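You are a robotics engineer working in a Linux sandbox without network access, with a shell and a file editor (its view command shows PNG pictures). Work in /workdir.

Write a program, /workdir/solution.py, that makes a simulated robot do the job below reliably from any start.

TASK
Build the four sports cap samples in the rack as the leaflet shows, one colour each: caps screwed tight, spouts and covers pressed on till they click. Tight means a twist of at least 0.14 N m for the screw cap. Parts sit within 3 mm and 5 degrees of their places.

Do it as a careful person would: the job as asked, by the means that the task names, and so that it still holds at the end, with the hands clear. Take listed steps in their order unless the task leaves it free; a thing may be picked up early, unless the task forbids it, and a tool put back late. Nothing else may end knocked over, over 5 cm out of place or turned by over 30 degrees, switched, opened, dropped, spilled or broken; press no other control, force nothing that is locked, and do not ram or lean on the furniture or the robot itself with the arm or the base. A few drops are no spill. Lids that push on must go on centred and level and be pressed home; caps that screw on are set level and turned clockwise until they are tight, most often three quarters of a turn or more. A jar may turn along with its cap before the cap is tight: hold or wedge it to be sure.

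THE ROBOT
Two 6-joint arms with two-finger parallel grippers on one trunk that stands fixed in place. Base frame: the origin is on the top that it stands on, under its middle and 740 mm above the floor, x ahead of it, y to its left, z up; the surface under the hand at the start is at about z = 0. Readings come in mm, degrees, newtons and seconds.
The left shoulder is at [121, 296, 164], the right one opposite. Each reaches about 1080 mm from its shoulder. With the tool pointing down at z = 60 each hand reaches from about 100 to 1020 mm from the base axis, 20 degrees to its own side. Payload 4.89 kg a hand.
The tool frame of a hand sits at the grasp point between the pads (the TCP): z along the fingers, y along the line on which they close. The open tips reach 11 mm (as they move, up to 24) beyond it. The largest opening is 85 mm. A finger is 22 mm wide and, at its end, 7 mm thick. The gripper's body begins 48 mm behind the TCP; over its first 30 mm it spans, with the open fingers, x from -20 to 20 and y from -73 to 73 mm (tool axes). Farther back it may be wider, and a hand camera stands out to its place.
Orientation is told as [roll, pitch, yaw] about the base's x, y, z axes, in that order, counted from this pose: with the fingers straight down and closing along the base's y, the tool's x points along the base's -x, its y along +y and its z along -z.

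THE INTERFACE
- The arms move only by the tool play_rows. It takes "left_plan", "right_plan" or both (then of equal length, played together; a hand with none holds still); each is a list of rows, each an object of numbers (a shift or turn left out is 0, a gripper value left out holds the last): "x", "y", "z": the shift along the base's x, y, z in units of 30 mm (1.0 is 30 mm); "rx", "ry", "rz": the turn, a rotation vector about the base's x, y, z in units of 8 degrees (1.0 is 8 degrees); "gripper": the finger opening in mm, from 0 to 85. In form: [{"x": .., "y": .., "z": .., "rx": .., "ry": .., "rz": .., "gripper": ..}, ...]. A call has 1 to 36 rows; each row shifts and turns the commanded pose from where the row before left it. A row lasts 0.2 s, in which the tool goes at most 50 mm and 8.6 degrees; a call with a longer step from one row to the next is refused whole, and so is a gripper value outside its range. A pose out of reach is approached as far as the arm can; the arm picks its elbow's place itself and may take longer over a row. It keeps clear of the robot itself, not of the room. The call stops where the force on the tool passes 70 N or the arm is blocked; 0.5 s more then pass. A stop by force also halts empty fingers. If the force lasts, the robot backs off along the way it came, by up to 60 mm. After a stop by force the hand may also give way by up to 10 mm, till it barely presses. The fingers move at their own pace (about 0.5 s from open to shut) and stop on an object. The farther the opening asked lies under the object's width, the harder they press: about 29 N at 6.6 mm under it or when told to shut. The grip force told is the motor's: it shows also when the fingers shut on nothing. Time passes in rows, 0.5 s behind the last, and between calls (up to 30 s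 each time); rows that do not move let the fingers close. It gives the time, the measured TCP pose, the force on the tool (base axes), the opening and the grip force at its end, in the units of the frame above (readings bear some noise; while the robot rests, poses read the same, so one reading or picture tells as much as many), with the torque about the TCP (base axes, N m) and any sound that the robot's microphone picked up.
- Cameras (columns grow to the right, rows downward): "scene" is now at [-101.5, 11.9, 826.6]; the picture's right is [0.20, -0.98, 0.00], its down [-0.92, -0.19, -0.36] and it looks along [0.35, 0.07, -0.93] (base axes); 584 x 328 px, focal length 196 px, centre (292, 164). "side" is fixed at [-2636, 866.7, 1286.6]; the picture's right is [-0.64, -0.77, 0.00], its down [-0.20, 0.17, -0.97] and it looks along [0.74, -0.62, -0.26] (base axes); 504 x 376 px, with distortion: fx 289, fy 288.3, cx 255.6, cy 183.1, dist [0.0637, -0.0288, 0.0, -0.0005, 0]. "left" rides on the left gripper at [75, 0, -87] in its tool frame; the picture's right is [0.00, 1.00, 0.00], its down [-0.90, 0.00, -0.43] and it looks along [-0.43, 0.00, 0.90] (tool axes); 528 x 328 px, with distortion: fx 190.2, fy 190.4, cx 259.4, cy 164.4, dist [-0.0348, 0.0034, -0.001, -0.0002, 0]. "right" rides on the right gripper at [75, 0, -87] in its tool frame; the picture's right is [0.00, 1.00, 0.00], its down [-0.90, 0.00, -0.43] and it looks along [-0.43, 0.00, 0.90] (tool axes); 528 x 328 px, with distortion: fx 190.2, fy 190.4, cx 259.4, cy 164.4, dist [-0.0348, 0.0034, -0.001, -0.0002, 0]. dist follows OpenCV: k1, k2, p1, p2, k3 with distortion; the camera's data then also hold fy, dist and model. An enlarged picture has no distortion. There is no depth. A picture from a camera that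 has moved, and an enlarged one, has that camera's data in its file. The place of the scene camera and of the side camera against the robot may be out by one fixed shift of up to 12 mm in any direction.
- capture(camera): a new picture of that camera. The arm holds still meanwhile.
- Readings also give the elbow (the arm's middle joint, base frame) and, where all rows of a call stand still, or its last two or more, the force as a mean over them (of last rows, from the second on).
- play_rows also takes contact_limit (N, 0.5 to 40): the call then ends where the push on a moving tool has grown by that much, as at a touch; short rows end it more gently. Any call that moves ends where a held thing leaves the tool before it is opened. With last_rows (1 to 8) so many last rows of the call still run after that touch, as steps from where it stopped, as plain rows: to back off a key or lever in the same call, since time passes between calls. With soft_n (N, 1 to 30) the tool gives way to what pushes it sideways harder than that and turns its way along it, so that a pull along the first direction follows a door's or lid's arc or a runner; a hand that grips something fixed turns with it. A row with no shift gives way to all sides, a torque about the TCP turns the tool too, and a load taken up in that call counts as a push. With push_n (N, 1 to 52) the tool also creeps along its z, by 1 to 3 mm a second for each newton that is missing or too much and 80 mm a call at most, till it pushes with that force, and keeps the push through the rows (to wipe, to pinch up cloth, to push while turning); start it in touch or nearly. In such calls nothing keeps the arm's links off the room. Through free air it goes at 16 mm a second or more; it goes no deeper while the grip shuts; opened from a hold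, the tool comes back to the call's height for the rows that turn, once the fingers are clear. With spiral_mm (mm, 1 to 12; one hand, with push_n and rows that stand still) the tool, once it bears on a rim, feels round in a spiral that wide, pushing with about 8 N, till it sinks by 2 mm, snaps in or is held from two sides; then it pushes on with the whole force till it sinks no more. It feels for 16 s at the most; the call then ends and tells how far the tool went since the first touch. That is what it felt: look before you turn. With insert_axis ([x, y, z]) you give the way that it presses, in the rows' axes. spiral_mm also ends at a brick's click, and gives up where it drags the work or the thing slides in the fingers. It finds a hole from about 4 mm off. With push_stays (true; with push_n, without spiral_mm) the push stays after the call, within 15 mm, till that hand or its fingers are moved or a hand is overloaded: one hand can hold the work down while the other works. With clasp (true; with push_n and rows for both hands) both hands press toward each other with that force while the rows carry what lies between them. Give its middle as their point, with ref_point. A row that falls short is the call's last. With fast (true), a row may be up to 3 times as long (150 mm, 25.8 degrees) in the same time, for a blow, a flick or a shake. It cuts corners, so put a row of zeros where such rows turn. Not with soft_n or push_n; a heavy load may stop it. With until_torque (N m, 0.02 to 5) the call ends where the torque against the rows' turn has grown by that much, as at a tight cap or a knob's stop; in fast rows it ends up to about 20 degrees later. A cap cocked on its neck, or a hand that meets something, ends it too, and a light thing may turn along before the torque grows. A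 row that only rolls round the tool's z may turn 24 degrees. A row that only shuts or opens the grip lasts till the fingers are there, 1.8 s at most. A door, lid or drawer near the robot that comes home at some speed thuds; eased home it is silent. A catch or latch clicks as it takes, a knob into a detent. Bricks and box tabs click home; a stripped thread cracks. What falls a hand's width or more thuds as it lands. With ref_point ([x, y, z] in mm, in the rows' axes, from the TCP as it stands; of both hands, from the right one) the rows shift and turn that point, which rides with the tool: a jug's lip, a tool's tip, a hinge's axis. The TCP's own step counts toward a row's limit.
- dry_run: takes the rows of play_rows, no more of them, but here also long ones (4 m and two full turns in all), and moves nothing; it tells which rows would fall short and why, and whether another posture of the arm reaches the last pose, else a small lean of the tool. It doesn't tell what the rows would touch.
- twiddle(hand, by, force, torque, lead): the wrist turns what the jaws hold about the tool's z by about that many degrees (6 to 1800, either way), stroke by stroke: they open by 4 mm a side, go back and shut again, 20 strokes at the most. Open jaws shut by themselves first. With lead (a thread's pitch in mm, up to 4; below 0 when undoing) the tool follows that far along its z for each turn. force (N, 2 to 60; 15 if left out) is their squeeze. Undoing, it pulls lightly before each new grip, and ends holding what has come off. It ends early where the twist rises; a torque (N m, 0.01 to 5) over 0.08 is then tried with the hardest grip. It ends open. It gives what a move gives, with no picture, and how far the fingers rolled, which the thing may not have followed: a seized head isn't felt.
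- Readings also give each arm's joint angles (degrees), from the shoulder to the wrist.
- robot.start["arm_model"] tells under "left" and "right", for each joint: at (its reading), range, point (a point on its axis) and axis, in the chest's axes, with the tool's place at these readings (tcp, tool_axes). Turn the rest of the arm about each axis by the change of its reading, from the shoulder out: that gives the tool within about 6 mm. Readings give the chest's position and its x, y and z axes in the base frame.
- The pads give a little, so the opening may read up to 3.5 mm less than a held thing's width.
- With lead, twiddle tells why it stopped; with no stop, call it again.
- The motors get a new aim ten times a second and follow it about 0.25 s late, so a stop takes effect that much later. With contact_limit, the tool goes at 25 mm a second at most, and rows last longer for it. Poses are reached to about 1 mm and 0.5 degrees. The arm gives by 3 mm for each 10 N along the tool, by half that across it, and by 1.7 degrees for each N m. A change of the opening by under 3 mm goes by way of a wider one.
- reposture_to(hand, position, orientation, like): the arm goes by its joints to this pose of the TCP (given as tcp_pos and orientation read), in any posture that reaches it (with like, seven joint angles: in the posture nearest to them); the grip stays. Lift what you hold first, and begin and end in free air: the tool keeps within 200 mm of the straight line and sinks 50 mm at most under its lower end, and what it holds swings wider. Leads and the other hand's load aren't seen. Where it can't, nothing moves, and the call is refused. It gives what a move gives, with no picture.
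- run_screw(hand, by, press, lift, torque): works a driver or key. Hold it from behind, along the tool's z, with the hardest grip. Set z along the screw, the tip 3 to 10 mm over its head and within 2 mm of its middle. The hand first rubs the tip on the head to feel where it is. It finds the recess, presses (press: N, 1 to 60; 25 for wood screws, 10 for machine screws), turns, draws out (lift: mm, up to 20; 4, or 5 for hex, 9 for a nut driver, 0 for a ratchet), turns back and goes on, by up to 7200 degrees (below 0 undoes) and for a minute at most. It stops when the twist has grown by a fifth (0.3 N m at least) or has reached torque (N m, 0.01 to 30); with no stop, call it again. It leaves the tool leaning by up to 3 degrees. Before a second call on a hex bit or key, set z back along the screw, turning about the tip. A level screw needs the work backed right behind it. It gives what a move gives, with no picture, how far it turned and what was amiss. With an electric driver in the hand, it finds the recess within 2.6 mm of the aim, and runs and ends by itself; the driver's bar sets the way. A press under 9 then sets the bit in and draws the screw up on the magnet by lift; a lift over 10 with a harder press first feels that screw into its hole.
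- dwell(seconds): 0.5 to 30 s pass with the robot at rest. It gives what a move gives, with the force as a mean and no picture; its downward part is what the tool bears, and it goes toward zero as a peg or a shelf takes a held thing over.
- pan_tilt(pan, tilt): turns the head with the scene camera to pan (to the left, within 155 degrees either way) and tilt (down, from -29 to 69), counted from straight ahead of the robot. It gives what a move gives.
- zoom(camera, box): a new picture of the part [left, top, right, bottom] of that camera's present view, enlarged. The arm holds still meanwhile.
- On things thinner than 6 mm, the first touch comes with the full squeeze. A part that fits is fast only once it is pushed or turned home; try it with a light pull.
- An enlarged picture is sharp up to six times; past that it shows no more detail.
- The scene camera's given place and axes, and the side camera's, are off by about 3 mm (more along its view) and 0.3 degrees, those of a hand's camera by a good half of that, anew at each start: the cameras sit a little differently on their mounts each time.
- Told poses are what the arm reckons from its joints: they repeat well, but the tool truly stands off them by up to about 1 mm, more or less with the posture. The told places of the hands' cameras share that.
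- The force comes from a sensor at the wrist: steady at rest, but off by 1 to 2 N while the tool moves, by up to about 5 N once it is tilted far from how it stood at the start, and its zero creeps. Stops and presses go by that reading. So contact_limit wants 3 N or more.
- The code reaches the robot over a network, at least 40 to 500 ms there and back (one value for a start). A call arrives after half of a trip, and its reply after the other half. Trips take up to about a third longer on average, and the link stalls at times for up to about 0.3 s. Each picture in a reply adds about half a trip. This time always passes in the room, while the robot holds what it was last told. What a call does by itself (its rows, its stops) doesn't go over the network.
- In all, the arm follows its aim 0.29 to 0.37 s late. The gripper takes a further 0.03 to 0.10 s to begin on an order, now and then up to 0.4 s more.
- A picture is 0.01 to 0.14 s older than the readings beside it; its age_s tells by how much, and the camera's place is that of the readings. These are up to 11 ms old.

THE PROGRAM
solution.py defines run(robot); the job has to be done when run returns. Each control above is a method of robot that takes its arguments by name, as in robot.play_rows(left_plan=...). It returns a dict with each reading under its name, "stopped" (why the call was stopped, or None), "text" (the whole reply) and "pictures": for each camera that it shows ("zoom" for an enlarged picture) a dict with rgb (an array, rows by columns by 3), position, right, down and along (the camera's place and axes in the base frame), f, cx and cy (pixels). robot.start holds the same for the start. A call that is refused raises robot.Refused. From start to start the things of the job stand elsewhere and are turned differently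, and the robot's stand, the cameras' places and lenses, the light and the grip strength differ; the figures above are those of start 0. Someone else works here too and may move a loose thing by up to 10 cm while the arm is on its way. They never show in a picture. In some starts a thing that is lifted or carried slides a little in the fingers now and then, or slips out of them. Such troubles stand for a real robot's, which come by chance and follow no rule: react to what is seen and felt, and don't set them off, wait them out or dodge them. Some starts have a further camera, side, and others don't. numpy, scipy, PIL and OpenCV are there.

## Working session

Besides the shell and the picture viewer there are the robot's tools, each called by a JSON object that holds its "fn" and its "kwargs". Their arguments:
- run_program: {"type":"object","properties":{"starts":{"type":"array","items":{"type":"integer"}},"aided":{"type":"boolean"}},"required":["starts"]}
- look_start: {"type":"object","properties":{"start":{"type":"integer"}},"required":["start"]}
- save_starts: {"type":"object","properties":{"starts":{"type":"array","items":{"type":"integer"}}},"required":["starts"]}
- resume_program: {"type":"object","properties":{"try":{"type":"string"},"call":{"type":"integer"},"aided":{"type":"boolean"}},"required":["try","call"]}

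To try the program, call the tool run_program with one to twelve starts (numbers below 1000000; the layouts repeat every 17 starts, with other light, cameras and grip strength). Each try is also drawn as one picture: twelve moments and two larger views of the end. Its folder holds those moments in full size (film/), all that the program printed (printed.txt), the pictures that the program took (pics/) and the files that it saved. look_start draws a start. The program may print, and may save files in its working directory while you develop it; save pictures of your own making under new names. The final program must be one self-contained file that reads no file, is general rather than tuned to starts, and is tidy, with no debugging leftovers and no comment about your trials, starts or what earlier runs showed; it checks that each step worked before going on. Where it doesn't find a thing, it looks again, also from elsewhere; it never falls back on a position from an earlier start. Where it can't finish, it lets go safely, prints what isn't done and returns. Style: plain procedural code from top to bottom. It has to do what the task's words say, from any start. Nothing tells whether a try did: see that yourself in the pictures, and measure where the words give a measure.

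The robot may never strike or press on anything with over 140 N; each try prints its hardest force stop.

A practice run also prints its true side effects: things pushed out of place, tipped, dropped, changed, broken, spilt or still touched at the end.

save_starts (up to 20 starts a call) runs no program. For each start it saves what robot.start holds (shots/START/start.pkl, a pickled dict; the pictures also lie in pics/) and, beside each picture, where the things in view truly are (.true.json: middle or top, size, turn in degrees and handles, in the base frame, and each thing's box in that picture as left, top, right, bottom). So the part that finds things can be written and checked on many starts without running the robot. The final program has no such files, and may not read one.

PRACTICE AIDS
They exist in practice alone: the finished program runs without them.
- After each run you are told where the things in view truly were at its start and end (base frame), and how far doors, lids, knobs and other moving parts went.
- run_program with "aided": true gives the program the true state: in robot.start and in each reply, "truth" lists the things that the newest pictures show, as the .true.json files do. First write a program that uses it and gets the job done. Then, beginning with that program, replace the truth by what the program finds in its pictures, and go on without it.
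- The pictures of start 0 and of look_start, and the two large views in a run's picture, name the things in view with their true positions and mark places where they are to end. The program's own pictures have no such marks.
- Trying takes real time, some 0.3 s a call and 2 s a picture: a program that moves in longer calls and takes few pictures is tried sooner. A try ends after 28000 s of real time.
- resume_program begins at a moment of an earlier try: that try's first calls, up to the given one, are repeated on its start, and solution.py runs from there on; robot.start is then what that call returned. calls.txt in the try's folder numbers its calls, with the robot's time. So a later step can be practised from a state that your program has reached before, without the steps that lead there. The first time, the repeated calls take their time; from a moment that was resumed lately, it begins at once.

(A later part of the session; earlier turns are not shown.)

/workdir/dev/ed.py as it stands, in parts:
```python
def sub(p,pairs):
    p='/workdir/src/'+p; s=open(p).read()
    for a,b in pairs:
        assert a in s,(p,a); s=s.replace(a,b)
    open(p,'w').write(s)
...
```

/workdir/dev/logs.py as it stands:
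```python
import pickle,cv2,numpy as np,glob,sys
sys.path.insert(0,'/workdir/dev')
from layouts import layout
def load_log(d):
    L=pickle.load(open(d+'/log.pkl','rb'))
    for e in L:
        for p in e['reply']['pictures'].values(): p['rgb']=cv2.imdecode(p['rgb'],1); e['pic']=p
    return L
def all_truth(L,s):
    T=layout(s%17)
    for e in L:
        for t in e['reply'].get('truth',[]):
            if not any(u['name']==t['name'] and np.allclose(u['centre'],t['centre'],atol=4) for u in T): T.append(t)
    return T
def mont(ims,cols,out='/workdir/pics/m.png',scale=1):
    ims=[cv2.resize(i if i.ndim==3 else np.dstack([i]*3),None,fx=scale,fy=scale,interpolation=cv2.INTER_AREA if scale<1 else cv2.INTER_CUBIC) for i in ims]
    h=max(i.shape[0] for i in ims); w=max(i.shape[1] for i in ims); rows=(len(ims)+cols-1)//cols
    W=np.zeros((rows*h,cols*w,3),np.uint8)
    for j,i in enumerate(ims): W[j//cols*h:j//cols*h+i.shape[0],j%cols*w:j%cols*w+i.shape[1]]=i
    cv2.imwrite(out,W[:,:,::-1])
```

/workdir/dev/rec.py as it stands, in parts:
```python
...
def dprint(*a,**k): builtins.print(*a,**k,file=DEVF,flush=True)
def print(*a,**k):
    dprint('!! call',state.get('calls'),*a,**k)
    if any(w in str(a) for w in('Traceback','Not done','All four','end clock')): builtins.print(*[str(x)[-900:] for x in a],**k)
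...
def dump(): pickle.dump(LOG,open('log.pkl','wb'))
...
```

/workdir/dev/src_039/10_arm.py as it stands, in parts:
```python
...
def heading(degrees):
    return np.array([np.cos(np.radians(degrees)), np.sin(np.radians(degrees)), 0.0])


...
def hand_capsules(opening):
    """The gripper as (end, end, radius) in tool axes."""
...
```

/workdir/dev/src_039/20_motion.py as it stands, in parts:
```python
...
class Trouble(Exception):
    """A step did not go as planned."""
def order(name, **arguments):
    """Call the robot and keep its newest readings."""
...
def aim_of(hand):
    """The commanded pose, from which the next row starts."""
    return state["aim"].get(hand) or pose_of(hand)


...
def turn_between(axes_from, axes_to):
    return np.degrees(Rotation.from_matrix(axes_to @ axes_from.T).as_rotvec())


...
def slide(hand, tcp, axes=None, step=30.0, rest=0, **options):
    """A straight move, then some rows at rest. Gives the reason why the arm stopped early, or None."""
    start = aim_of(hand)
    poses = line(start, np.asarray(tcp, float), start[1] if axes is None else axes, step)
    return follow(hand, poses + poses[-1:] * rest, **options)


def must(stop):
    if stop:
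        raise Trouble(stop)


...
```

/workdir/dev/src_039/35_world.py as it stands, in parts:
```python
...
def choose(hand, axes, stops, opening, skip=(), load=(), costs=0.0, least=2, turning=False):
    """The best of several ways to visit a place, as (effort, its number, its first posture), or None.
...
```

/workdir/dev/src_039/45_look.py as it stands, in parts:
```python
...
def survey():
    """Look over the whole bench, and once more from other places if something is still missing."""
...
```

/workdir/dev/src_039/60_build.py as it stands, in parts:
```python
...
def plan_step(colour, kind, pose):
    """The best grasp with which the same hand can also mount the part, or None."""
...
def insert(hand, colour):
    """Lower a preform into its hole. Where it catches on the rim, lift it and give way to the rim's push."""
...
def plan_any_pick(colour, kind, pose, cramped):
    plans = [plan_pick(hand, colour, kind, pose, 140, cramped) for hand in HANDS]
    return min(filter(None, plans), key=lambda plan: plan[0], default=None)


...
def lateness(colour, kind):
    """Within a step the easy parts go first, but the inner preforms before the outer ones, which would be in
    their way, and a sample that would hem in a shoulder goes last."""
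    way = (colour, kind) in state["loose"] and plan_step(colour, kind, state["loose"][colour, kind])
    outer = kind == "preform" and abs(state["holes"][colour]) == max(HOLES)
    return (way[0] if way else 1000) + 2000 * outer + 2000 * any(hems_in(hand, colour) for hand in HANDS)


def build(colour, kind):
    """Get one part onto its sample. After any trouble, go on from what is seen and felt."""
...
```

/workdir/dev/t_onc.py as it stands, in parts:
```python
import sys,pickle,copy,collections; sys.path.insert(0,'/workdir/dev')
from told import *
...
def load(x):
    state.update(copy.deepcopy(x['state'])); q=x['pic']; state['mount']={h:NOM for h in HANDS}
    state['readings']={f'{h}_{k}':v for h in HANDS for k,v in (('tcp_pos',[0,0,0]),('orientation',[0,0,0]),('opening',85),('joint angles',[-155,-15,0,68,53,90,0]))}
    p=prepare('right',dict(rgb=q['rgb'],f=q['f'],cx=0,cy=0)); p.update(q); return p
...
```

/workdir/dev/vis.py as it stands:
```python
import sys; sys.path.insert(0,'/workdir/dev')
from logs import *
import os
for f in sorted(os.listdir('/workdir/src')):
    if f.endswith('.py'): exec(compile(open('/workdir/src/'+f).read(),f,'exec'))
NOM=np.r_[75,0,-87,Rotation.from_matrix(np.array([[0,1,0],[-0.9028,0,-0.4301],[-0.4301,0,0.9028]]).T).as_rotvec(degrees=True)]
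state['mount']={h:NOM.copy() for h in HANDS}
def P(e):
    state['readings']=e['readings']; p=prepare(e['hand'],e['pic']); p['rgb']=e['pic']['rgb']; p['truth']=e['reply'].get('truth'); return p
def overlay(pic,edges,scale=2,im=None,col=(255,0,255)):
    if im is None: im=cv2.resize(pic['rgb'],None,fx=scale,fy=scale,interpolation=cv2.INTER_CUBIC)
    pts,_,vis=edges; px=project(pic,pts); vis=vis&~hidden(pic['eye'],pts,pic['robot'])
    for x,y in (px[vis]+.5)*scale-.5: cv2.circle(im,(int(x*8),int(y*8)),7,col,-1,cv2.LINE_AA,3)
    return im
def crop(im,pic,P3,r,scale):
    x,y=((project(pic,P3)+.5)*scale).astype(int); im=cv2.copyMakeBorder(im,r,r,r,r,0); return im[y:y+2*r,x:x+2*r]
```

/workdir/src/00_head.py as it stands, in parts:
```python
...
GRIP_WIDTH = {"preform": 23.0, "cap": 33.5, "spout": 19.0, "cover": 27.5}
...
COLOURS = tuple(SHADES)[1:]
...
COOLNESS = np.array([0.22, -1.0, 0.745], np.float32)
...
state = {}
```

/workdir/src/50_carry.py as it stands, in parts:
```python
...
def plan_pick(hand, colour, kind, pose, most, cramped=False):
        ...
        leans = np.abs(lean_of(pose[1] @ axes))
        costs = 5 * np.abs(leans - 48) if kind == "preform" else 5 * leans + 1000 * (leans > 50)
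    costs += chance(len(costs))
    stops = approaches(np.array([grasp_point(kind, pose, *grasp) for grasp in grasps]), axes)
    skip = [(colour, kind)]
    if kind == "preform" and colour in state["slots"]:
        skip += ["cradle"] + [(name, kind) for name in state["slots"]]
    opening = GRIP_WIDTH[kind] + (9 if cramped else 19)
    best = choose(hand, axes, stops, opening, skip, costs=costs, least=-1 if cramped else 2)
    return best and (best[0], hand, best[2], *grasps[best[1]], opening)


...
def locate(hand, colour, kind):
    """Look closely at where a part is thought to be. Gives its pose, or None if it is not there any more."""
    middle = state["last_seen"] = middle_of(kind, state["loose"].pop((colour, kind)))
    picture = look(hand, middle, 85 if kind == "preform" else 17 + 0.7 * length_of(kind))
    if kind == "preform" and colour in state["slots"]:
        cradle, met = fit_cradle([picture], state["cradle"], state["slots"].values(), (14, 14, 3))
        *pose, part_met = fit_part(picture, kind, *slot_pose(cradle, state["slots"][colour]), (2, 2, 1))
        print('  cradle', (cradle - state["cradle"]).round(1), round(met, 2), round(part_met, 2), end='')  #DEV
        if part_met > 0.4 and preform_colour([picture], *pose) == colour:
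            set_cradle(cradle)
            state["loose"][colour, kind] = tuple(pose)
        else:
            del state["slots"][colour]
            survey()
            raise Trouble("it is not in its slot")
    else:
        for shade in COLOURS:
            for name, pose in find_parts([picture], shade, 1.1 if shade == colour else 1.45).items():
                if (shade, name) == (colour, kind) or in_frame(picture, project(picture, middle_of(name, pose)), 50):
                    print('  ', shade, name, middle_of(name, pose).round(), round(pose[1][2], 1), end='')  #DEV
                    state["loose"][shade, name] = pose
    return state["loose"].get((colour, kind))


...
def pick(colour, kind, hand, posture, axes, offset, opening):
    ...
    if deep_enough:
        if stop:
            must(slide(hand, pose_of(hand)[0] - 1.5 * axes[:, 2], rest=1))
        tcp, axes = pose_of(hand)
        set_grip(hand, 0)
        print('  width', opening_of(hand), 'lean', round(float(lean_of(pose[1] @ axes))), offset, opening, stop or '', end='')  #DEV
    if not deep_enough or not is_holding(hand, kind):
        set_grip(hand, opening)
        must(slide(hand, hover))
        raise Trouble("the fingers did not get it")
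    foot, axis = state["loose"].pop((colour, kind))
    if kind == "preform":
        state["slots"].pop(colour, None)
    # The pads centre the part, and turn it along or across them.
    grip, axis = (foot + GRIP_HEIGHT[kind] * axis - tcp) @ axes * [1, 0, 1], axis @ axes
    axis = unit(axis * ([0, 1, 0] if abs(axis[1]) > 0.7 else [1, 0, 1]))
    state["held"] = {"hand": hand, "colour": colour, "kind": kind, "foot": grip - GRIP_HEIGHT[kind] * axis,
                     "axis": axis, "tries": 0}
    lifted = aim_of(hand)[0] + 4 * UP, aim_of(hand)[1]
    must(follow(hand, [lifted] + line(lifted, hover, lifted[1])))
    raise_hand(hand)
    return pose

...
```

```bash
cd /workdir; export OMP_NUM_THREADS=1 OPENBLAS_NUM_THREADS=1; python3 - <<'E'
import sys; sys.path.insert(0,'/workdir/dev')
from ed import *
sub('50_carry.py',[('if part_met > 0.4 and preform_colour','if met + part_met > 0.9 and preform_colour'),
('''        must(slide(hand, hover))
        raise Trouble("the fingers did not get it")
''','''        must(slide(hand, hover))
        if kind == "preform" and colour in state["slots"]:
            # The cradle or the preform in it has shifted, so its slot no longer tells where it lies.
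            survey()
            del state["slots"][colour]
        raise Trouble("the fingers did not get it")
''')])
E
python3 dev/t_onc.py v | cut -c1-1400
cat > dev/drop2.py <<'E'

# ---- dev stress test: let preforms fall back on the cradle as they are lifted
_follow=follow; DROPPED=set(); RNG=np.random.default_rng(int(abs(hash(time.time()))%2**31))
def follow(hand,poses,grip=None,**o):
    held=state['held']
    if held and held['kind']=='preform' and held['colour'] not in DROPPED and inspect.stack(0)[1].function=='pick':
        DROPPED.add(held['colour'])
        if held['colour']=='grey' or RNG.random()<.45:
            k=int(RNG.integers(0,min(len(poses),4)))
            rows=[];last=aim_of(hand)
            for p in poses:
                st=np.r_[(p[0]-last[0])/30,turn_between(last[1],p[1])/8]; rows.append(dict(zip(("x","y","z","rx","ry","rz"),map(float,st)))); last=p
            rows[k]['gripper']=float(GRIP_WIDTH['preform']+15)
            order('play_rows',**{hand+'_plan':rows[:36]}); state['aim'][hand]=None
            dprint('\n DROP at row',k,end=''); return 'dropped'
    return _follow(hand,poses,grip,**o)
def build_all():
    waiting=list(COLOURS)
    while waiting:
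        colour=min(waiting,key=lambda n:lateness(n,'preform')); waiting.remove(colour); build(colour,'preform')
    builtins.print('built',[c for c,k in state['built']])
E
./build.sh dev dev/drop2.py; cat dev/t_sum.py
```

```text
127 22 found 22 good 17 fair 21 score [1.36 1.39 1.42]
slot 84 found 79 good 48 fair 64 score [1.2  1.27 1.32]
127_225@25:1.47/+3/1 127_198@25:1.43/+2/1 127_212@25:1.44/+3/1 127_208@25:1.33/+7/6 127_195@27:1.36/+5/6 127_138@27:1.48/+4/1 127_156@27:1.43/+1/2 127_145@27:1.44/+4/1 127_205@27:1.42/+2/1 127_222@27:1.38/+3/1 127_228@27:1.39/+1/1 409@27:1.38/-2/1 409@27:1.37/-2/1 354@27:1.29/-1/1 409@27:1.33/-1/1 414@28:1.31/-3/1 420@28:1.28/-0/1 347@28:1.35/-1/2 342@28:1.45/-2/1 419@28:1.37/-0/1 347@28:1.30/-1/1 342@28:1.30/-2/0 342@28:1.42/-2/1 413@28:1.32/-0/1 347@28:1.35/-1/1 419@28:1.40/+1/1 356@28:1.28/-2/1 413@28:1.38/-1/1 356@28:1.02/-4/2 355@28:1.40/+1/1 413@28:1.30/-1/1 350@28:1.39/-3/1 408@28:1.33/-1/1 352@28:1.36/-2/1 416@28:1.34/-2/0 352@28:1.27/+0/1 408@28:1.39/-2/1 rt1@28:1.21/-3/0 416@28:1.38/-3/1 352@28:1.31/-0/1 343@28:1.20/-3/0 410@28:1.24/-2/1 410@28:1.02/+8/3 412@28:1.44/-1/1 355@28:1.39/-0/1 340@28:1.48/-2/1 343@28:1.28/-1/1 353@28:1.32/-2/1 340@28:1.55/-2/0 341@28:1.23/-1/1 353@28:1.39/-2/1 418@28:1.23/-2/1 351@28:1.42/-2/1 351@29:1.31/-2/2 420@38:1.36/+7/6 t15@38:1.36/-3/1 t15@38:1.32/-8/8 127_128@38:1.44/+3/1 t13@38:1.31/-7/1 127_124@38:1.41/+1/2 t13@38:1.25/-1/4 t13@38:1.25/-4/3 t11@38:1.28/+5/8 rt0@38:1.33/-9/4 rt1@38:0.00/+199/99 rt1@38:0.00/+199/99 127_131@38:1.40/+1/2 127_142@38:1.42/+10/3 127_135@38:1.37/-2/1 127_152@38:1.41/+11/4 127_202@38:1.48/+2/2 127_215@38:1.43/+4/3 t11@38:1.30/-1/1 127_218@38:1.48/+2/2 340@38:1.34/-15/8 t12@38:1.21/-2/13 t12@39:1.24/+8/17 
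1990 lines
import sys,re,glob,itertools
for d in sorted(sum([glob.glob('/workdir/runs/'+a+'*') for a in sys.argv[1:]],[])):
    print('#',d.split('/')[-1]); s=open(d+'/dev.txt').read(); ok=0
    for blk in s.split('\n== ')[1:]:
        head=' '.join(blk.split()[:2]); ev=[]
        for m in re.finditer(r'DROP at (\[[^\]]*\])|!! call (\d+) (?:\w+ \w+|clearing the hands|survey): (.*)|width ([\d.]+) lean (-?\d+) (-?\d+) ([\d.]+)',blk):
            if m[1]: ev.append(('D'+','.join(re.findall(r'-?\d+',m[1])),''))
            elif m[2]:
                if m[3]!='dropped': ev.append((m[3].replace('it is ','').replace('the ','')[:34],m[2]))
            else: ev.append(('g%s'%m[5]+('c' if float(m[7])-float(m[4])<14 else '')+('!' if float(m[4])<5 else ''),''))
        if len(ev)<=1: ok+=1; continue
        out=[]
        for k,g in itertools.groupby(ev,key=lambda e:e[0]):
            g=list(g); out.append(k+('@'+g[0][1] if g[0][1] else '')+('x%d'%len(g) if len(g)>1 else ''))
        print(' ',head,':','; '.join(out)[:330])
    print('  plain',ok)
```

{"fn": "run_program", "kwargs": {"starts": [0,2,4,6,7,10,12,15], "aided": true}}

```text
start 0: the program ran to its end; ended at 592 s after 250 calls; force stops 0; side effects: none; picture: runs/043_start0/film.png
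truly, at the start (base frame, mm): sample rack middle [118.0, 186.0, 21.0], turned -13.0 degrees; preform middle [270.0, 347.0, 24.0], turned -105.0 degrees; preform middle [296.0, 444.0, 24.0], turned -105.0 degrees; preform middle [257.0, 299.0, 24.0], turned -105.0 degrees; preform middle [283.0, 396.0, 24.0], turned -105.0 degrees; screw cap middle [386.0, -97.0, 17.0], turned 77.0 degrees; dust cover middle [272.0, 45.0, 12.0], turned -68.0 degrees; screw cap middle [222.0, -347.0, 17.0], turned -154.0 degrees; spout middle [385.0, 58.0, 9.0], turned -61.0 degrees; dust cover middle [181.0, -78.0, 12.0], turned -126.0 degrees; screw cap middle [257.0, -33.0, 17.0], turned 123.0 degrees; spout middle [343.0, 66.0, 9.0], turned 102.0 degrees; dust cover middle [44.0, -107.0, 12.0], turned -49.0 degrees; screw cap middle [386.0, -232.0, 17.0], turned 17.0 degrees; dust cover middle [104.0, -61.0, 12.0], turned -7.0 degrees; leaflet middle [596.0, 73.0, 133.0], turned -94.0 degrees
truly, at the end (base frame, mm): sample rack middle [118.0, 186.0, 21.0], turned -13.0 degrees; preform middle [21.0, 208.0, 55.0], turned -136.0 degrees; preform middle [85.0, 194.0, 55.0], turned -85.0 degrees; preform middle [150.0, 179.0, 55.0], turned 7.0 degrees; preform middle [214.0, 165.0, 55.0], turned 45.0 degrees; screw cap middle [398.0, -105.0, 17.0], turned 75.0 degrees; dust cover middle [272.0, 45.0, 12.0], turned -68.0 degrees; screw cap middle [222.0, -347.0, 17.0], turned -154.0 degrees; spout middle [385.0, 58.0, 9.0], turned -61.0 degrees; dust cover middle [181.0, -78.0, 12.0], turned -126.0 degrees; screw cap middle [257.0, -33.0, 17.0], turned 123.0 degrees; spout middle [343.0, 66.0, 9.0], turned 102.0 degrees; dust cover middle [44.0, -107.0, 12.0], turned -49.0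 degrees; screw cap middle [386.0, -232.0, 17.0], turned 17.0 degrees; dust cover middle [104.0, -61.0, 12.0], turned -7.0 degrees
built ['red', 'blue', 'yellow', 'grey']
Not done: grey cap, grey spout, grey cover, blue cap, blue spout, blue cover, red cap, red spout, red cover, yellow cap, yellow spout, yellow cover
end clock 591.6 calls 250 cpu 114

start 2: the program ran to its end; ended at 610 s after 233 calls; force stops 0; side effects: none; picture: runs/043_start2/film.png
truly, at the start (base frame, mm): sample rack middle [255.0, 128.0, 21.0], turned 100.0 degrees; preform middle [260.0, 403.0, 24.0], turned -101.0 degrees; preform middle [278.0, 502.0, 24.0], turned -101.0 degrees; preform middle [251.0, 354.0, 24.0], turned -101.0 degrees; preform middle [269.0, 453.0, 24.0], turned -101.0 degrees; screw cap middle [176.0, -64.0, 17.0], turned -126.0 degrees; spout middle [384.0, -39.0, 9.0], turned -28.0 degrees; dust cover middle [168.0, 130.0, 12.0], turned 54.0 degrees; screw cap middle [342.0, -145.0, 17.0], turned -17.0 degrees; spout middle [80.0, 138.0, 9.0], turned -82.0 degrees; dust cover middle [336.0, 155.0, 12.0], turned 175.0 degrees; screw cap middle [367.0, 94.0, 17.0], turned -154.0 degrees; dust cover middle [193.0, -133.0, 12.0], turned 153.0 degrees; screw cap middle [329.0, -69.0, 17.0], turned -32.0 degrees; spout middle [340.0, 7.0, 9.0], turned 103.0 degrees; dust cover middle [301.0, -270.0, 12.0], turned 119.0 degrees
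truly, at the end (base frame, mm): sample rack middle [255.0, 128.0, 21.0], turned 100.0 degrees; preform middle [273.0, 31.0, 55.0], turned -26.0 degrees; preform middle [261.0, 96.0, 55.0], turned -26.0 degrees; preform middle [250.0, 161.0, 55.0], turned 88.0 degrees; preform middle [236.0, 225.0, 55.0], turned 89.0 degrees; screw cap middle [176.0, -64.0, 17.0], turned -126.0 degrees; dust cover middle [168.0, 130.0, 12.0], turned 54.0 degrees; screw cap middle [342.0, -145.0, 17.0], turned -17.0 degrees; spout middle [80.0, 138.0, 9.0], turned -82.0 degrees; dust cover middle [336.0, 155.0, 12.0], turned 175.0 degrees; screw cap middle [367.0, 94.0, 17.0], turned -154.0 degrees; dust cover middle [193.0, -133.0, 12.0], turned 153.0 degrees; screw cap middle [329.0, -69.0, 17.0], turned -32.0 degrees; spout middle [340.0, 7.0, 9.0], turned 103.0 degrees; dust cover middle [301.0, -270.0, 12.0], turned 119.0 degrees
built ['blue', 'red', 'yellow', 'grey']
Not done: grey cap, grey spout, grey cover, blue cap, blue spout, blue cover, red cap, red spout, red cover, yellow cap, yellow spout, yellow cover
end clock 609.5 calls 233 cpu 98

start 4: the program ran to its end; ended at 477 s after 206 calls; force stops 0; side effects: none; picture: runs/043_start4/film.png
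truly, at the start (base frame, mm): sample rack middle [300.0, 0.0, 21.0], turned -90.0 degrees; preform middle [334.0, 301.0, 24.0], turned -86.0 degrees; preform middle [326.0, 402.0, 24.0], turned -86.0 degrees; preform middle [338.0, 251.0, 24.0], turned -86.0 degrees; preform middle [330.0, 352.0, 24.0], turned -86.0 degrees; screw cap middle [273.0, -390.0, 17.0], turned 83.0 degrees; spout middle [287.0, -441.0, 9.0], turned 75.0 degrees; dust cover middle [392.0, -36.0, 12.0], turned 179.0 degrees; screw cap middle [162.0, -112.0, 17.0], turned 166.0 degrees; spout middle [106.0, -230.0, 9.0], turned -82.0 degrees; screw cap middle [295.0, -269.0, 17.0], turned -122.0 degrees; dust cover middle [220.0, 59.0, 12.0], turned 144.0 degrees; screw cap middle [217.0, -201.0, 17.0], turned 47.0 degrees; spout middle [288.0, -202.0, 9.0], turned 6.0 degrees; dust cover middle [350.0, -326.0, 12.0], turned 66.0 degrees; leaflet middle [580.0, 8.0, 133.0], turned -80.0 degrees
truly, at the end (base frame, mm): sample rack middle [300.0, 0.0, 21.0], turned -90.0 degrees; preform middle [300.0, 99.0, 55.0], turned -147.0 degrees; preform middle [300.0, 33.0, 55.0], turned 149.0 degrees; preform middle [301.0, -33.0, 55.0], turned 6.0 degrees; preform middle [300.0, -99.0, 55.0], turned 67.0 degrees; screw cap middle [273.0, -390.0, 17.0], turned 83.0 degrees; spout middle [287.0, -441.0, 9.0], turned 75.0 degrees; dust cover middle [392.0, -36.0, 12.0], turned 179.0 degrees; screw cap middle [162.0, -112.0, 17.0], turned 166.0 degrees; spout middle [106.0, -230.0, 9.0], turned -82.0 degrees; dust cover middle [204.0, -292.0, 12.0], turned 116.0 degrees; screw cap middle [295.0, -269.0, 17.0], turned -122.0 degrees; dust cover middle [220.0, 59.0, 12.0], turned 144.0 degrees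; screw cap middle [217.0, -201.0, 17.0], turned 47.0 degrees; spout middle [288.0, -202.0, 9.0], turned 6.0 degrees; dust cover middle [350.0, -326.0, 12.0], turned 66.0 degrees
built ['blue', 'red', 'yellow', 'grey']
Not done: grey cap, grey spout, grey cover, blue cap, blue spout, blue cover, red cap, red spout, red cover, yellow cap, yellow spout, yellow cover
end clock 477.3 calls 206 cpu 103

start 6: the program ran to its end; ended at 630 s after 237 calls; force stops 0; side effects: none; picture: runs/043_start6/film.png
truly, at the start (base frame, mm): sample rack middle [413.0, 169.0, 21.0], turned 88.0 degrees; preform middle [204.0, 159.0, 24.0], turned -59.0 degrees; preform middle [151.0, 245.0, 24.0], turned -59.0 degrees; preform middle [230.0, 116.0, 24.0], turned -59.0 degrees; preform middle [177.0, 203.0, 24.0], turned -59.0 degrees; screw cap middle [309.0, -334.0, 17.0], turned -68.0 degrees; dust cover middle [339.0, -251.0, 12.0], turned -17.0 degrees; screw cap middle [303.0, -160.0, 17.0], turned 132.0 degrees; dust cover middle [361.0, -83.0, 12.0], turned -167.0 degrees; screw cap middle [330.0, 172.0, 17.0], turned -42.0 degrees; dust cover middle [410.0, -468.0, 12.0], turned 54.0 degrees; screw cap middle [171.0, -345.0, 17.0], turned 2.0 degrees; dust cover middle [383.0, -183.0, 12.0], turned 171.0 degrees; leaflet middle [579.0, -105.0, 133.0], turned -84.0 degrees
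truly, at the end (base frame, mm): sample rack middle [413.0, 169.0, 21.0], turned 88.0 degrees; preform middle [410.0, 71.0, 55.0], turned -19.0 degrees; preform middle [412.0, 137.0, 55.0], turned 56.0 degrees; preform middle [414.0, 202.0, 55.0], turned -151.0 degrees; preform middle [416.0, 268.0, 55.0], turned -164.0 degrees; screw cap middle [309.0, -334.0, 17.0], turned -68.0 degrees; spout middle [296.0, 23.0, 9.0], turned 120.0 degrees; dust cover middle [339.0, -251.0, 12.0], turned -17.0 degrees; screw cap middle [303.0, -160.0, 17.0], turned 132.0 degrees; dust cover middle [361.0, -83.0, 12.0], turned -167.0 degrees; screw cap middle [330.0, 172.0, 17.0], turned -42.0 degrees; dust cover middle [410.0, -468.0, 12.0], turned 54.0 degrees; screw cap middle [171.0, -345.0, 17.0], turned 2.0 degrees; spout middle [245.0, -390.0, 9.0], turned 103.0 degrees; dust cover middle [383.0, -183.0, 12.0], turned 171.0 degrees
built ['red', 'blue', 'grey', 'yellow']
Not done: grey cap, grey spout, grey cover, blue cap, blue spout, blue cover, red cap, red spout, red cover, yellow cap, yellow spout, yellow cover
end clock 629.6 calls 237 cpu 102

start 7: the program ran to its end; ended at 572 s after 229 calls; force stops 0; side effects: none; picture: runs/043_start7/film.png
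truly, at the start (base frame, mm): sample rack middle [243.0, 203.0, 21.0], turned 7.0 degrees; preform middle [420.0, 387.0, 24.0], turned -73.0 degrees; preform middle [391.0, 484.0, 24.0], turned -73.0 degrees; preform middle [434.0, 340.0, 24.0], turned -73.0 degrees; preform middle [405.0, 436.0, 24.0], turned -73.0 degrees; screw cap middle [374.0, 116.0, 17.0], turned -6.0 degrees; dust cover middle [421.0, 246.0, 12.0], turned -83.0 degrees; screw cap middle [154.0, -101.0, 17.0], turned 54.0 degrees; screw cap middle [330.0, 45.0, 17.0], turned 68.0 degrees; spout middle [522.0, -19.0, 9.0], turned 97.0 degrees; screw cap middle [398.0, -354.0, 17.0], turned -137.0 degrees; spout middle [401.0, -150.0, 9.0], turned -44.0 degrees; leaflet middle [645.0, 221.0, 133.0], turned -87.0 degrees; preform cradle middle [414.0, 412.0, 12.0], turned -73.0 degrees
truly, at the end (base frame, mm): sample rack middle [243.0, 203.0, 21.0], turned 7.0 degrees; preform middle [145.0, 191.0, 55.0], turned 21.0 degrees; preform middle [212.0, 199.0, 55.0], turned -95.0 degrees; preform middle [276.0, 207.0, 55.0], turned -4.0 degrees; preform middle [342.0, 216.0, 55.0], turned 156.0 degrees; screw cap middle [374.0, 116.0, 17.0], turned -6.0 degrees; dust cover middle [421.0, 246.0, 12.0], turned -83.0 degrees; screw cap middle [154.0, -101.0, 17.0], turned 54.0 degrees; screw cap middle [330.0, 45.0, 17.0], turned 68.0 degrees; spout middle [522.0, -19.0, 9.0], turned 97.0 degrees
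built ['blue', 'red', 'yellow', 'grey']
Not done: grey cap, grey spout, grey cover, blue cap, blue spout, blue cover, red cap, red spout, red cover, yellow cap, yellow spout, yellow cover
end clock 571.6 calls 229 cpu 94

start 10: the program ran to its end; ended at 378 s after 180 calls; force stops 0; side effects: none; picture: runs/043_start10/film.png
truly, at the start (base frame, mm): sample rack middle [285.0, 13.0, 21.0], turned 86.0 degrees; preform middle [206.0, 258.0, 24.0], turned -101.0 degrees; preform middle [225.0, 357.0, 24.0], turned -101.0 degrees; preform middle [197.0, 209.0, 24.0], turned -101.0 degrees; preform middle [215.0, 308.0, 24.0], turned -101.0 degrees; screw cap middle [566.0, -234.0, 17.0], turned -75.0 degrees; dust cover middle [483.0, -87.0, 12.0], turned 19.0 degrees; screw cap middle [309.0, -375.0, 17.0], turned -66.0 degrees; spout middle [443.0, 78.0, 9.0], turned 36.0 degrees; dust cover middle [448.0, -265.0, 12.0], turned -157.0 degrees; screw cap middle [370.0, -61.0, 17.0], turned -170.0 degrees; dust cover middle [404.0, 0.0, 12.0], turned 156.0 degrees; screw cap middle [191.0, -9.0, 17.0], turned 71.0 degrees; dust cover middle [448.0, -325.0, 12.0], turned -157.0 degrees; leaflet middle [635.0, 89.0, 133.0], turned -88.0 degrees
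truly, at the end (base frame, mm): sample rack middle [285.0, 13.0, 21.0], turned 86.0 degrees; preform middle [279.0, -85.0, 55.0], turned -72.0 degrees; preform middle [283.0, -19.0, 55.0], turned 135.0 degrees; preform middle [287.0, 46.0, 55.0], turned 174.0 degrees; preform middle [291.0, 113.0, 55.0], turned 179.0 degrees; screw cap middle [566.0, -234.0, 17.0], turned -75.0 degrees; dust cover middle [483.0, -87.0, 12.0], turned 19.0 degrees; screw cap middle [309.0, -375.0, 17.0], turned -66.0 degrees; spout middle [443.0, 78.0, 9.0], turned 36.0 degrees; dust cover middle [448.0, -265.0, 12.0], turned -157.0 degrees; screw cap middle [370.0, -61.0, 17.0], turned -170.0 degrees; dust cover middle [404.0, 0.0, 12.0], turned 156.0 degrees; screw cap middle [191.0, -9.0, 17.0], turned 71.0 degrees
built ['blue', 'red', 'yellow', 'grey']
Not done: grey cap, grey spout, grey cover, blue cap, blue spout, blue cover, red cap, red spout, red cover, yellow cap, yellow spout, yellow cover
end clock 378.4 calls 180 cpu 78

start 12: the program ran to its end; ended at 447 s after 175 calls; force stops 0; side effects: none; picture: runs/043_start12/film.png
truly, at the start (base frame, mm): sample rack middle [140.0, 130.0, 21.0], turned 170.0 degrees; preform middle [259.0, 314.0, 24.0], turned -62.0 degrees; preform middle [283.0, 270.0, 24.0], turned -62.0 degrees; preform middle [236.0, 359.0, 24.0], turned -62.0 degrees; screw cap middle [311.0, -1.0, 17.0], turned 0.0 degrees; spout middle [332.0, -65.0, 9.0], turned 13.0 degrees; dust cover middle [470.0, 32.0, 12.0], turned -163.0 degrees; screw cap middle [394.0, -100.0, 17.0], turned -48.0 degrees; spout middle [180.0, -57.0, 9.0], turned 138.0 degrees; dust cover middle [381.0, -333.0, 12.0], turned -39.0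 degrees; screw cap middle [74.0, -159.0, 17.0], turned 67.0 degrees; spout middle [246.0, -96.0, 9.0], turned 152.0 degrees; dust cover middle [395.0, 10.0, 12.0], turned 7.0 degrees; screw cap middle [87.0, -69.0, 17.0], turned 66.0 degrees; spout middle [209.0, -303.0, 9.0], turned -39.0 degrees; leaflet middle [634.0, 49.0, 133.0], turned -89.0 degrees
truly, at the end (base frame, mm): sample rack middle [140.0, 130.0, 21.0], turned 170.0 degrees; preform middle [238.0, 111.0, 55.0], turned 123.0 degrees; preform middle [173.0, 123.0, 55.0], turned 138.0 degrees; preform middle [108.0, 136.0, 55.0], turned -62.0 degrees; preform middle [43.0, 147.0, 55.0], turned -74.0 degrees; screw cap middle [311.0, -1.0, 17.0], turned 0.0 degrees; spout middle [332.0, -65.0, 9.0], turned 13.0 degrees; dust cover middle [470.0, 32.0, 12.0], turned -163.0 degrees; screw cap middle [394.0, -100.0, 17.0], turned -48.0 degrees; spout middle [180.0, -57.0, 9.0], turned 138.0 degrees; dust cover middle [381.0, -333.0, 12.0], turned -39.0 degrees; screw cap middle [74.0, -159.0, 17.0], turned 67.0 degrees; spout middle [246.0, -96.0, 9.0], turned 152.0 degrees; dust cover middle [395.0, 10.0, 12.0], turned 7.0 degrees; screw cap middle [87.0, -69.0, 17.0], turned 66.0 degrees; spout middle [209.0, -303.0, 9.0], turned -39.0 degrees
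built ['blue', 'red', 'yellow', 'grey']
Not done: grey cap, grey spout, grey cover, blue cap, blue spout, blue cover, red cap, red spout, red cover, yellow cap, yellow spout, yellow cover
end clock 447.1 calls 175 cpu 81

start 15: the program ran to its end; ended at 753 s after 314 calls; force stops 0; side effects: none; picture: runs/043_start15/film.png
truly, at the start (base frame, mm): sample rack middle [352.0, 39.0, 21.0], turned -83.0 degrees; preform middle [416.0, 327.0, 24.0], turned -74.0 degrees; preform middle [389.0, 424.0, 24.0], turned -74.0 degrees; preform middle [430.0, 279.0, 24.0], turned -74.0 degrees; preform middle [402.0, 376.0, 24.0], turned -74.0 degrees; screw cap middle [463.0, -200.0, 17.0], turned 124.0 degrees; screw cap middle [262.0, 80.0, 17.0], turned -81.0 degrees; dust cover middle [271.0, -18.0, 12.0], turned 146.0 degrees; screw cap middle [478.0, 3.0, 17.0], turned -89.0 degrees; spout middle [477.0, -54.0, 9.0], turned 83.0 degrees; screw cap middle [341.0, -201.0, 17.0], turned -25.0 degrees; spout middle [575.0, -247.0, 9.0], turned -12.0 degrees; leaflet middle [633.0, 130.0, 133.0], turned -83.0 degrees; preform cradle middle [411.0, 352.0, 12.0], turned -74.0 degrees
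truly, at the end (base frame, mm): sample rack middle [352.0, 39.0, 21.0], turned -83.0 degrees; preform middle [340.0, 138.0, 55.0], turned -108.0 degrees; preform middle [347.0, 72.0, 55.0], turned -80.0 degrees; preform middle [355.0, 7.0, 55.0], turned 42.0 degrees; preform middle [363.0, -59.0, 55.0], turned 72.0 degrees; screw cap middle [463.0, -200.0, 17.0], turned 124.0 degrees; spout middle [233.0, -239.0, 9.0], turned 70.0 degrees; dust cover middle [188.0, -40.0, 12.0], turned -100.0 degrees; screw cap middle [262.0, 80.0, 17.0], turned -81.0 degrees; spout middle [154.0, -196.0, 9.0], turned 104.0 degrees; dust cover middle [271.0, -18.0, 12.0], turned 146.0 degrees; screw cap middle [478.0, 3.0, 17.0], turned -89.0 degrees; spout middle [477.0, -54.0, 9.0], turned 83.0 degrees; dust cover middle [199.0, -284.0, 12.0], turned 169.0 degrees; screw cap middle [341.0, -201.0, 17.0], turned -25.0 degrees; spout middle [575.0, -247.0, 9.0], turned -12.0 degrees
built ['blue', 'red', 'yellow', 'grey']
Not done: grey cap, grey spout, grey cover, blue cap, blue spout, blue cover, red cap, red spout, red cover, yellow cap, yellow spout, yellow cover
end clock 753.1 calls 314 cpu 107
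```

```bash
cd /workdir
grep -c "DROP" runs/043_*/dev.txt | tr '\n' ' '; echo; python3 dev/t_sum.py 043
```

```text
runs/043_start0/dev.txt:4 runs/043_start10/dev.txt:2 runs/043_start12/dev.txt:2 runs/043_start15/dev.txt:2 runs/043_start2/dev.txt:4 runs/043_start4/dev.txt:2 runs/043_start6/dev.txt:3 runs/043_start7/dev.txt:4 
# 043_start0
  red preform : g50; g-61; g-57
  blue preform : g50; g59; g46
  yellow preform : g50; g70; g46
  grey preform : g-50; g-52; g-56; stopped in row 10 (left hand): hel@218; things are not where they were@227; g56; grey cap, grey spout, grey cover, @250
  plain 0
# 043_start10
  blue preform : g50; g78c; g47
  grey preform : g50; g100c; g66; grey cap, grey spout, grey cover, @180
  plain 2
# 043_start12
  red preform : g-50; g-61; g-56
  grey preform : g50; g100c; g47; grey cap, grey spout, grey cover, @175
  plain 2
# 043_start15
  blue preform : g50; g109c; fingers did not get it@66; g119c; fingers did not get it@74; g-120c; fingers did not get it@82; g-120c; fingers did not get it@90; g-110c; fingers did not get it@98; g-110c; fingers did not get it@106; g89c; fingers did not get it@116; g-120c; fingers did not get it@126; g-120c; fingers did not get it@134; g-120c; fi
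  grey preform : g60; g99c; g41; grey cap, grey spout, grey cover, @314
  plain 2
# 043_start2
  blue preform : g50; g-61; g-47
  red preform : g50; g59; g46
  yellow preform : g50; g61; g46
  grey preform : g50; g45; g47; grey cap, grey spout, grey cover, @233
  plain 0
# 043_start4
  blue preform : g50; g94c; g47
  grey preform : g50; things are not where they were@142; g63; grey cap, grey spout, grey cover, @206
  plain 2
# 043_start6
  red preform : g50; g84; things are not where they were@66x2; g56
  blue preform : g60; g84; g42
  grey preform : g50; g116c; g67
  yellow preform : g50; grey cap, grey spout, grey cover, @237
  plain 0
# 043_start7
  blue preform : g50; g-61; g47
  red preform : g60; g90; g46
  yellow preform : g50; g61; g47
  grey preform : g60; g62; g42; grey cap, grey spout, grey cover, @229
  plain 0
```

```bash
cd /workdir; export OMP_NUM_THREADS=1 OPENBLAS_NUM_THREADS=1; sed -n '/== blue preform/,/== red preform/p' runs/043_start15/dev.txt | cut -c1-230 | head -44; cat > dev/t_tmp.py <<'E'
import sys; sys.path.insert(0,'/workdir/dev')
from vis import *
L=load_log('/workdir/runs/043_start15'); ims=[]
for e in L:
    if 50<e['call']<200 and 'come_over' in e['tag']:
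        T=[(t['centre'],t['tilt']) for t in e['reply']['truth'] if t['name']=='preform' and abs(t['centre'][2]-24)+abs(t['tilt']-90)>2]
        print(e['call'],T,end=' ')
        ims.append(e['pic']['rgb'])
mont(ims[:1]+ims[1:16:3],3,'/tmp/m.png',0.6)
E
python3 dev/t_tmp.py
```

```text
== blue preform 69.4calibrate left 3 [-0.03 -1.02  2.01 -0.35  0.07  0.08] 0.89
  cradle [-0.8  1.7 -0. ] 0.62 0.67  width 22.8 lean 50 0 42.0 
 DROP at row 2
!! call 41 blue preform: dropped
   blue preform [400. 430.  20.] 0.0calibrate right 3 [ 1.51  0.33 -1.17 -0.26 -0.34 -0.07] 0.95
   blue preform [402. 430.  22.] 0.0  width 31.9 lean 109 0 42.0 
!! call 66 blue preform: the fingers did not get it
   blue preform [402. 429.  22.] 0.0  width 31.9 lean 119 0 42.0 
!! call 74 blue preform: the fingers did not get it
   blue preform [401. 429.  22.] 0.0  width 31.2 lean -120 0 42.0 
!! call 82 blue preform: the fingers did not get it
   blue preform [401. 429.  21.] 0.0  width 31.9 lean -120 0 42.0 
!! call 90 blue preform: the fingers did not get it
   blue preform [399. 430.  22.] -0.0  width 31.9 lean -110 0 42.0 
!! call 98 blue preform: the fingers did not get it
   blue preform [400. 430.  22.] 0.0  width 31.9 lean -110 0 42.0 
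!! call 106 blue preform: the fingers did not get it
   blue preform [401. 431.  20.] 0.0  width 31.9 lean 89 0 42.0 
!! call 116 blue preform: the fingers did not get it
   blue preform [400. 431.  21.] 0.0  width 31.9 lean -120 0 42.0 
!! call 126 blue preform: the fingers did not get it
   blue preform [400. 431.  21.] 0.0  width 31.9 lean -120 0 42.0 
!! call 134 blue preform: the fingers did not get it
   blue preform [400. 431.  21.] 0.0  width 31.9 lean -120 0 42.0 
!! call 142 blue preform: the fingers did not get it
   blue preform [402. 431.  20.] 0.0  width 31.5 lean -130 0 42.0 
!! call 150 blue preform: the fingers did not get it
   blue preform [401. 431.  21.] 0.0  width 31.9 lean -120 0 42.0 
!! call 158 blue preform: the fingers did not get it
   blue preform [401. 432.  21.] 0.0  width 31.9 lean -120 0 42.0 
!! call 166 blue preform: the fingers did not get it
   blue preform [402. 431.  15.] 0.1  width 31.9 lean -116 0 42.0 
!! call 174 blue preform: the fingers did not get it
   blue preform [403. 431.  20.] 0.0  width 31.5 lean -130 0 42.0 
!! call 182 blue preform: the fingers did not get it
   blue preform [402. 432.  21.] 0.0  width 22.0 lean -130 0 42.0    blue cap [262.  80.  17.] 1.0   blue preform [211. 178.  14.] 0.1  width 22.8 lean 57 0 42.0   rack [-0.5 -0.4 -0.2] 0.87  foot 19.7  [ 0.9 -2.5  0.1]   rack [0.
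== red preform 544.1  cradle [ 1.7  3.7 -0.7] 0.58 0.57  width 22.0 lean 60 0 42.0   rack [0.1 0.7 0.3] 0.91  foot 30.5 stopped  [-2.4 -2.6 -3.2]   foot 20.8  [-1.7 -3.6 -2.3]   rack [ 0.4 -0.1 -0.2] 0.72  sample [ 0.1  0.9 -0.3] 
61 [] 69 [] 77 [] 85 [] 93 [] 101 [] 111 [] 121 [] 129 [] 137 [] 145 [] 153 [] 161 [] 169 [] 177 [] 185 [] 
```

View /tmp/m.png

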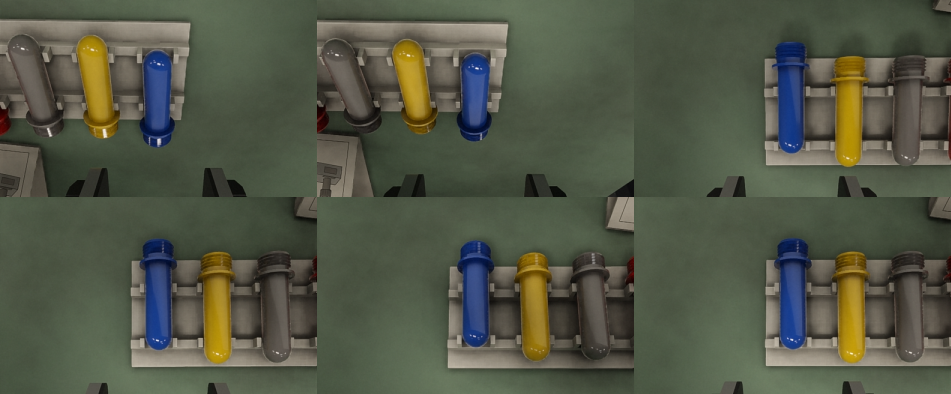

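```bash
cd /workdir; export OMP_NUM_THREADS=1 OPENBLAS_NUM_THREADS=1; cat > dev/t_plans.py <<'E'
import sys,glob,pickle,copy; sys.path.insert(0,'/workdir/dev')
from vis import *
import multiprocessing as mp
def one(d):
    L=pickle.load(open(d+'/log.pkl','rb')); R=[]
    for i,e in enumerate(L):
        if 'come_over' not in e['tag']: continue
        nxt=L[min(i+1,len(L)-1)]['state']; state.update(copy.deepcopy(e['state'])); state['readings']=e['readings']; state['troubles']=0
        h=nxt['held']
        if not h: 
            if not d.endswith('043_start15') or e['call']!=69: continue
            key=('blue','preform'); pose=L[i+1]['state']['loose'].get(key) or (e['state']['last_seen']-46.5*heading(16),heading(16))
        else:
            key=(h['colour'],h['kind']); pose=next((x['state']['loose'][key] for x in L[i-1::-1] if key in x['state']['loose']),None)
            if pose is None: continue
        state['loose'][key]=pose; state['held']=None
        w=plan_step(*key,pose); mode='direct'
        if not w: w=plan_any_pick(*key,pose,False); mode='roomy'
        if not w: w=plan_any_pick(*key,pose,True); mode='cramped'
        R.append((d[-12:],e['call'],key,mode if w else 'none',w and w[1],w and w[3].round(2).tolist(),w and w[4]))
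    return R
R=sum(mp.Pool(2).map(one,sorted(glob.glob('/workdir/runs/034_*')[:6]+glob.glob('/workdir/runs/038_*')+glob.glob('/workdir/runs/043_*')),1),[])
pickle.dump(R,open(sys.argv[1],'wb'))
if len(sys.argv)>2:
    O=pickle.load(open(sys.argv[2],'rb')); print(len(R),'same',sum(a==b for a,b in zip(O,R)))
    for a,b in zip(O,R):
        if a[3]!=b[3] or (a[0].endswith('start15') and a[1]==69): print(*a[:3],a[3],a[6],'->',b[3],b[6])
E
time python3 dev/t_plans.py /tmp/p0.pkl; python3 - <<'E'
import sys; sys.path.insert(0,'/workdir/dev')
from ed import *
sub('50_carry.py',[('''    best = choose(hand, axes, stops, opening, skip, costs=costs, least=-1 if cramped else 2)
''','''    # The fingers need room when shut too, or they would close on something beside the part.
    best = choose(hand, axes, stops, opening, skip, hand_capsules(GRIP_WIDTH[kind]), costs, -1 if cramped else 2)
''')])
E
time python3 dev/t_plans.py /tmp/p1.pkl /tmp/p0.pkl
```

```text
285 same 232
034_start340 209 ('red', 'cap') direct 0 -> cramped 7
034_start340 398 ('red', 'spout') direct 0 -> cramped -7
034_start340 549 ('red', 'cover') direct 0 -> cramped 7
034_start341 123 ('red', 'cap') direct 0 -> cramped -7
034_start341 299 ('red', 'spout') direct 0 -> cramped -7
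034_start341 390 ('red', 'cover') direct 0 -> none None
034_start347 127 ('red', 'cap') direct 0 -> cramped -7
034_start347 316 ('red', 'spout') direct 0 -> cramped 7
034_start352 347 ('red', 'spout') direct 0 -> cramped -7
034_start352 445 ('red', 'cover') direct 0 -> none None
034_start356 286 ('red', 'spout') direct 0 -> cramped -7
034_start356 380 ('red', 'cover') direct 0 -> none None
s/043_start0 64 ('red', 'preform') roomy 0 -> cramped 9
/043_start12 156 ('grey', 'preform') direct 0 -> cramped 0
/043_start15 69 ('blue', 'preform') roomy 0 -> cramped -9
/043_start15 200 ('blue', 'preform') roomy 0 -> cramped -9
s/043_start4 65 ('blue', 'preform') direct 0 -> roomy 0
s/043_start4 187 ('grey', 'preform') direct 0 -> roomy 0
s/043_start6 196 ('grey', 'preform') direct 0 -> cramped 0
real	0m25.763s
user	0m40.267s
sys	0m7.038s

real	0m39.105s
user	1m5.837s
sys	0m9.736s
```

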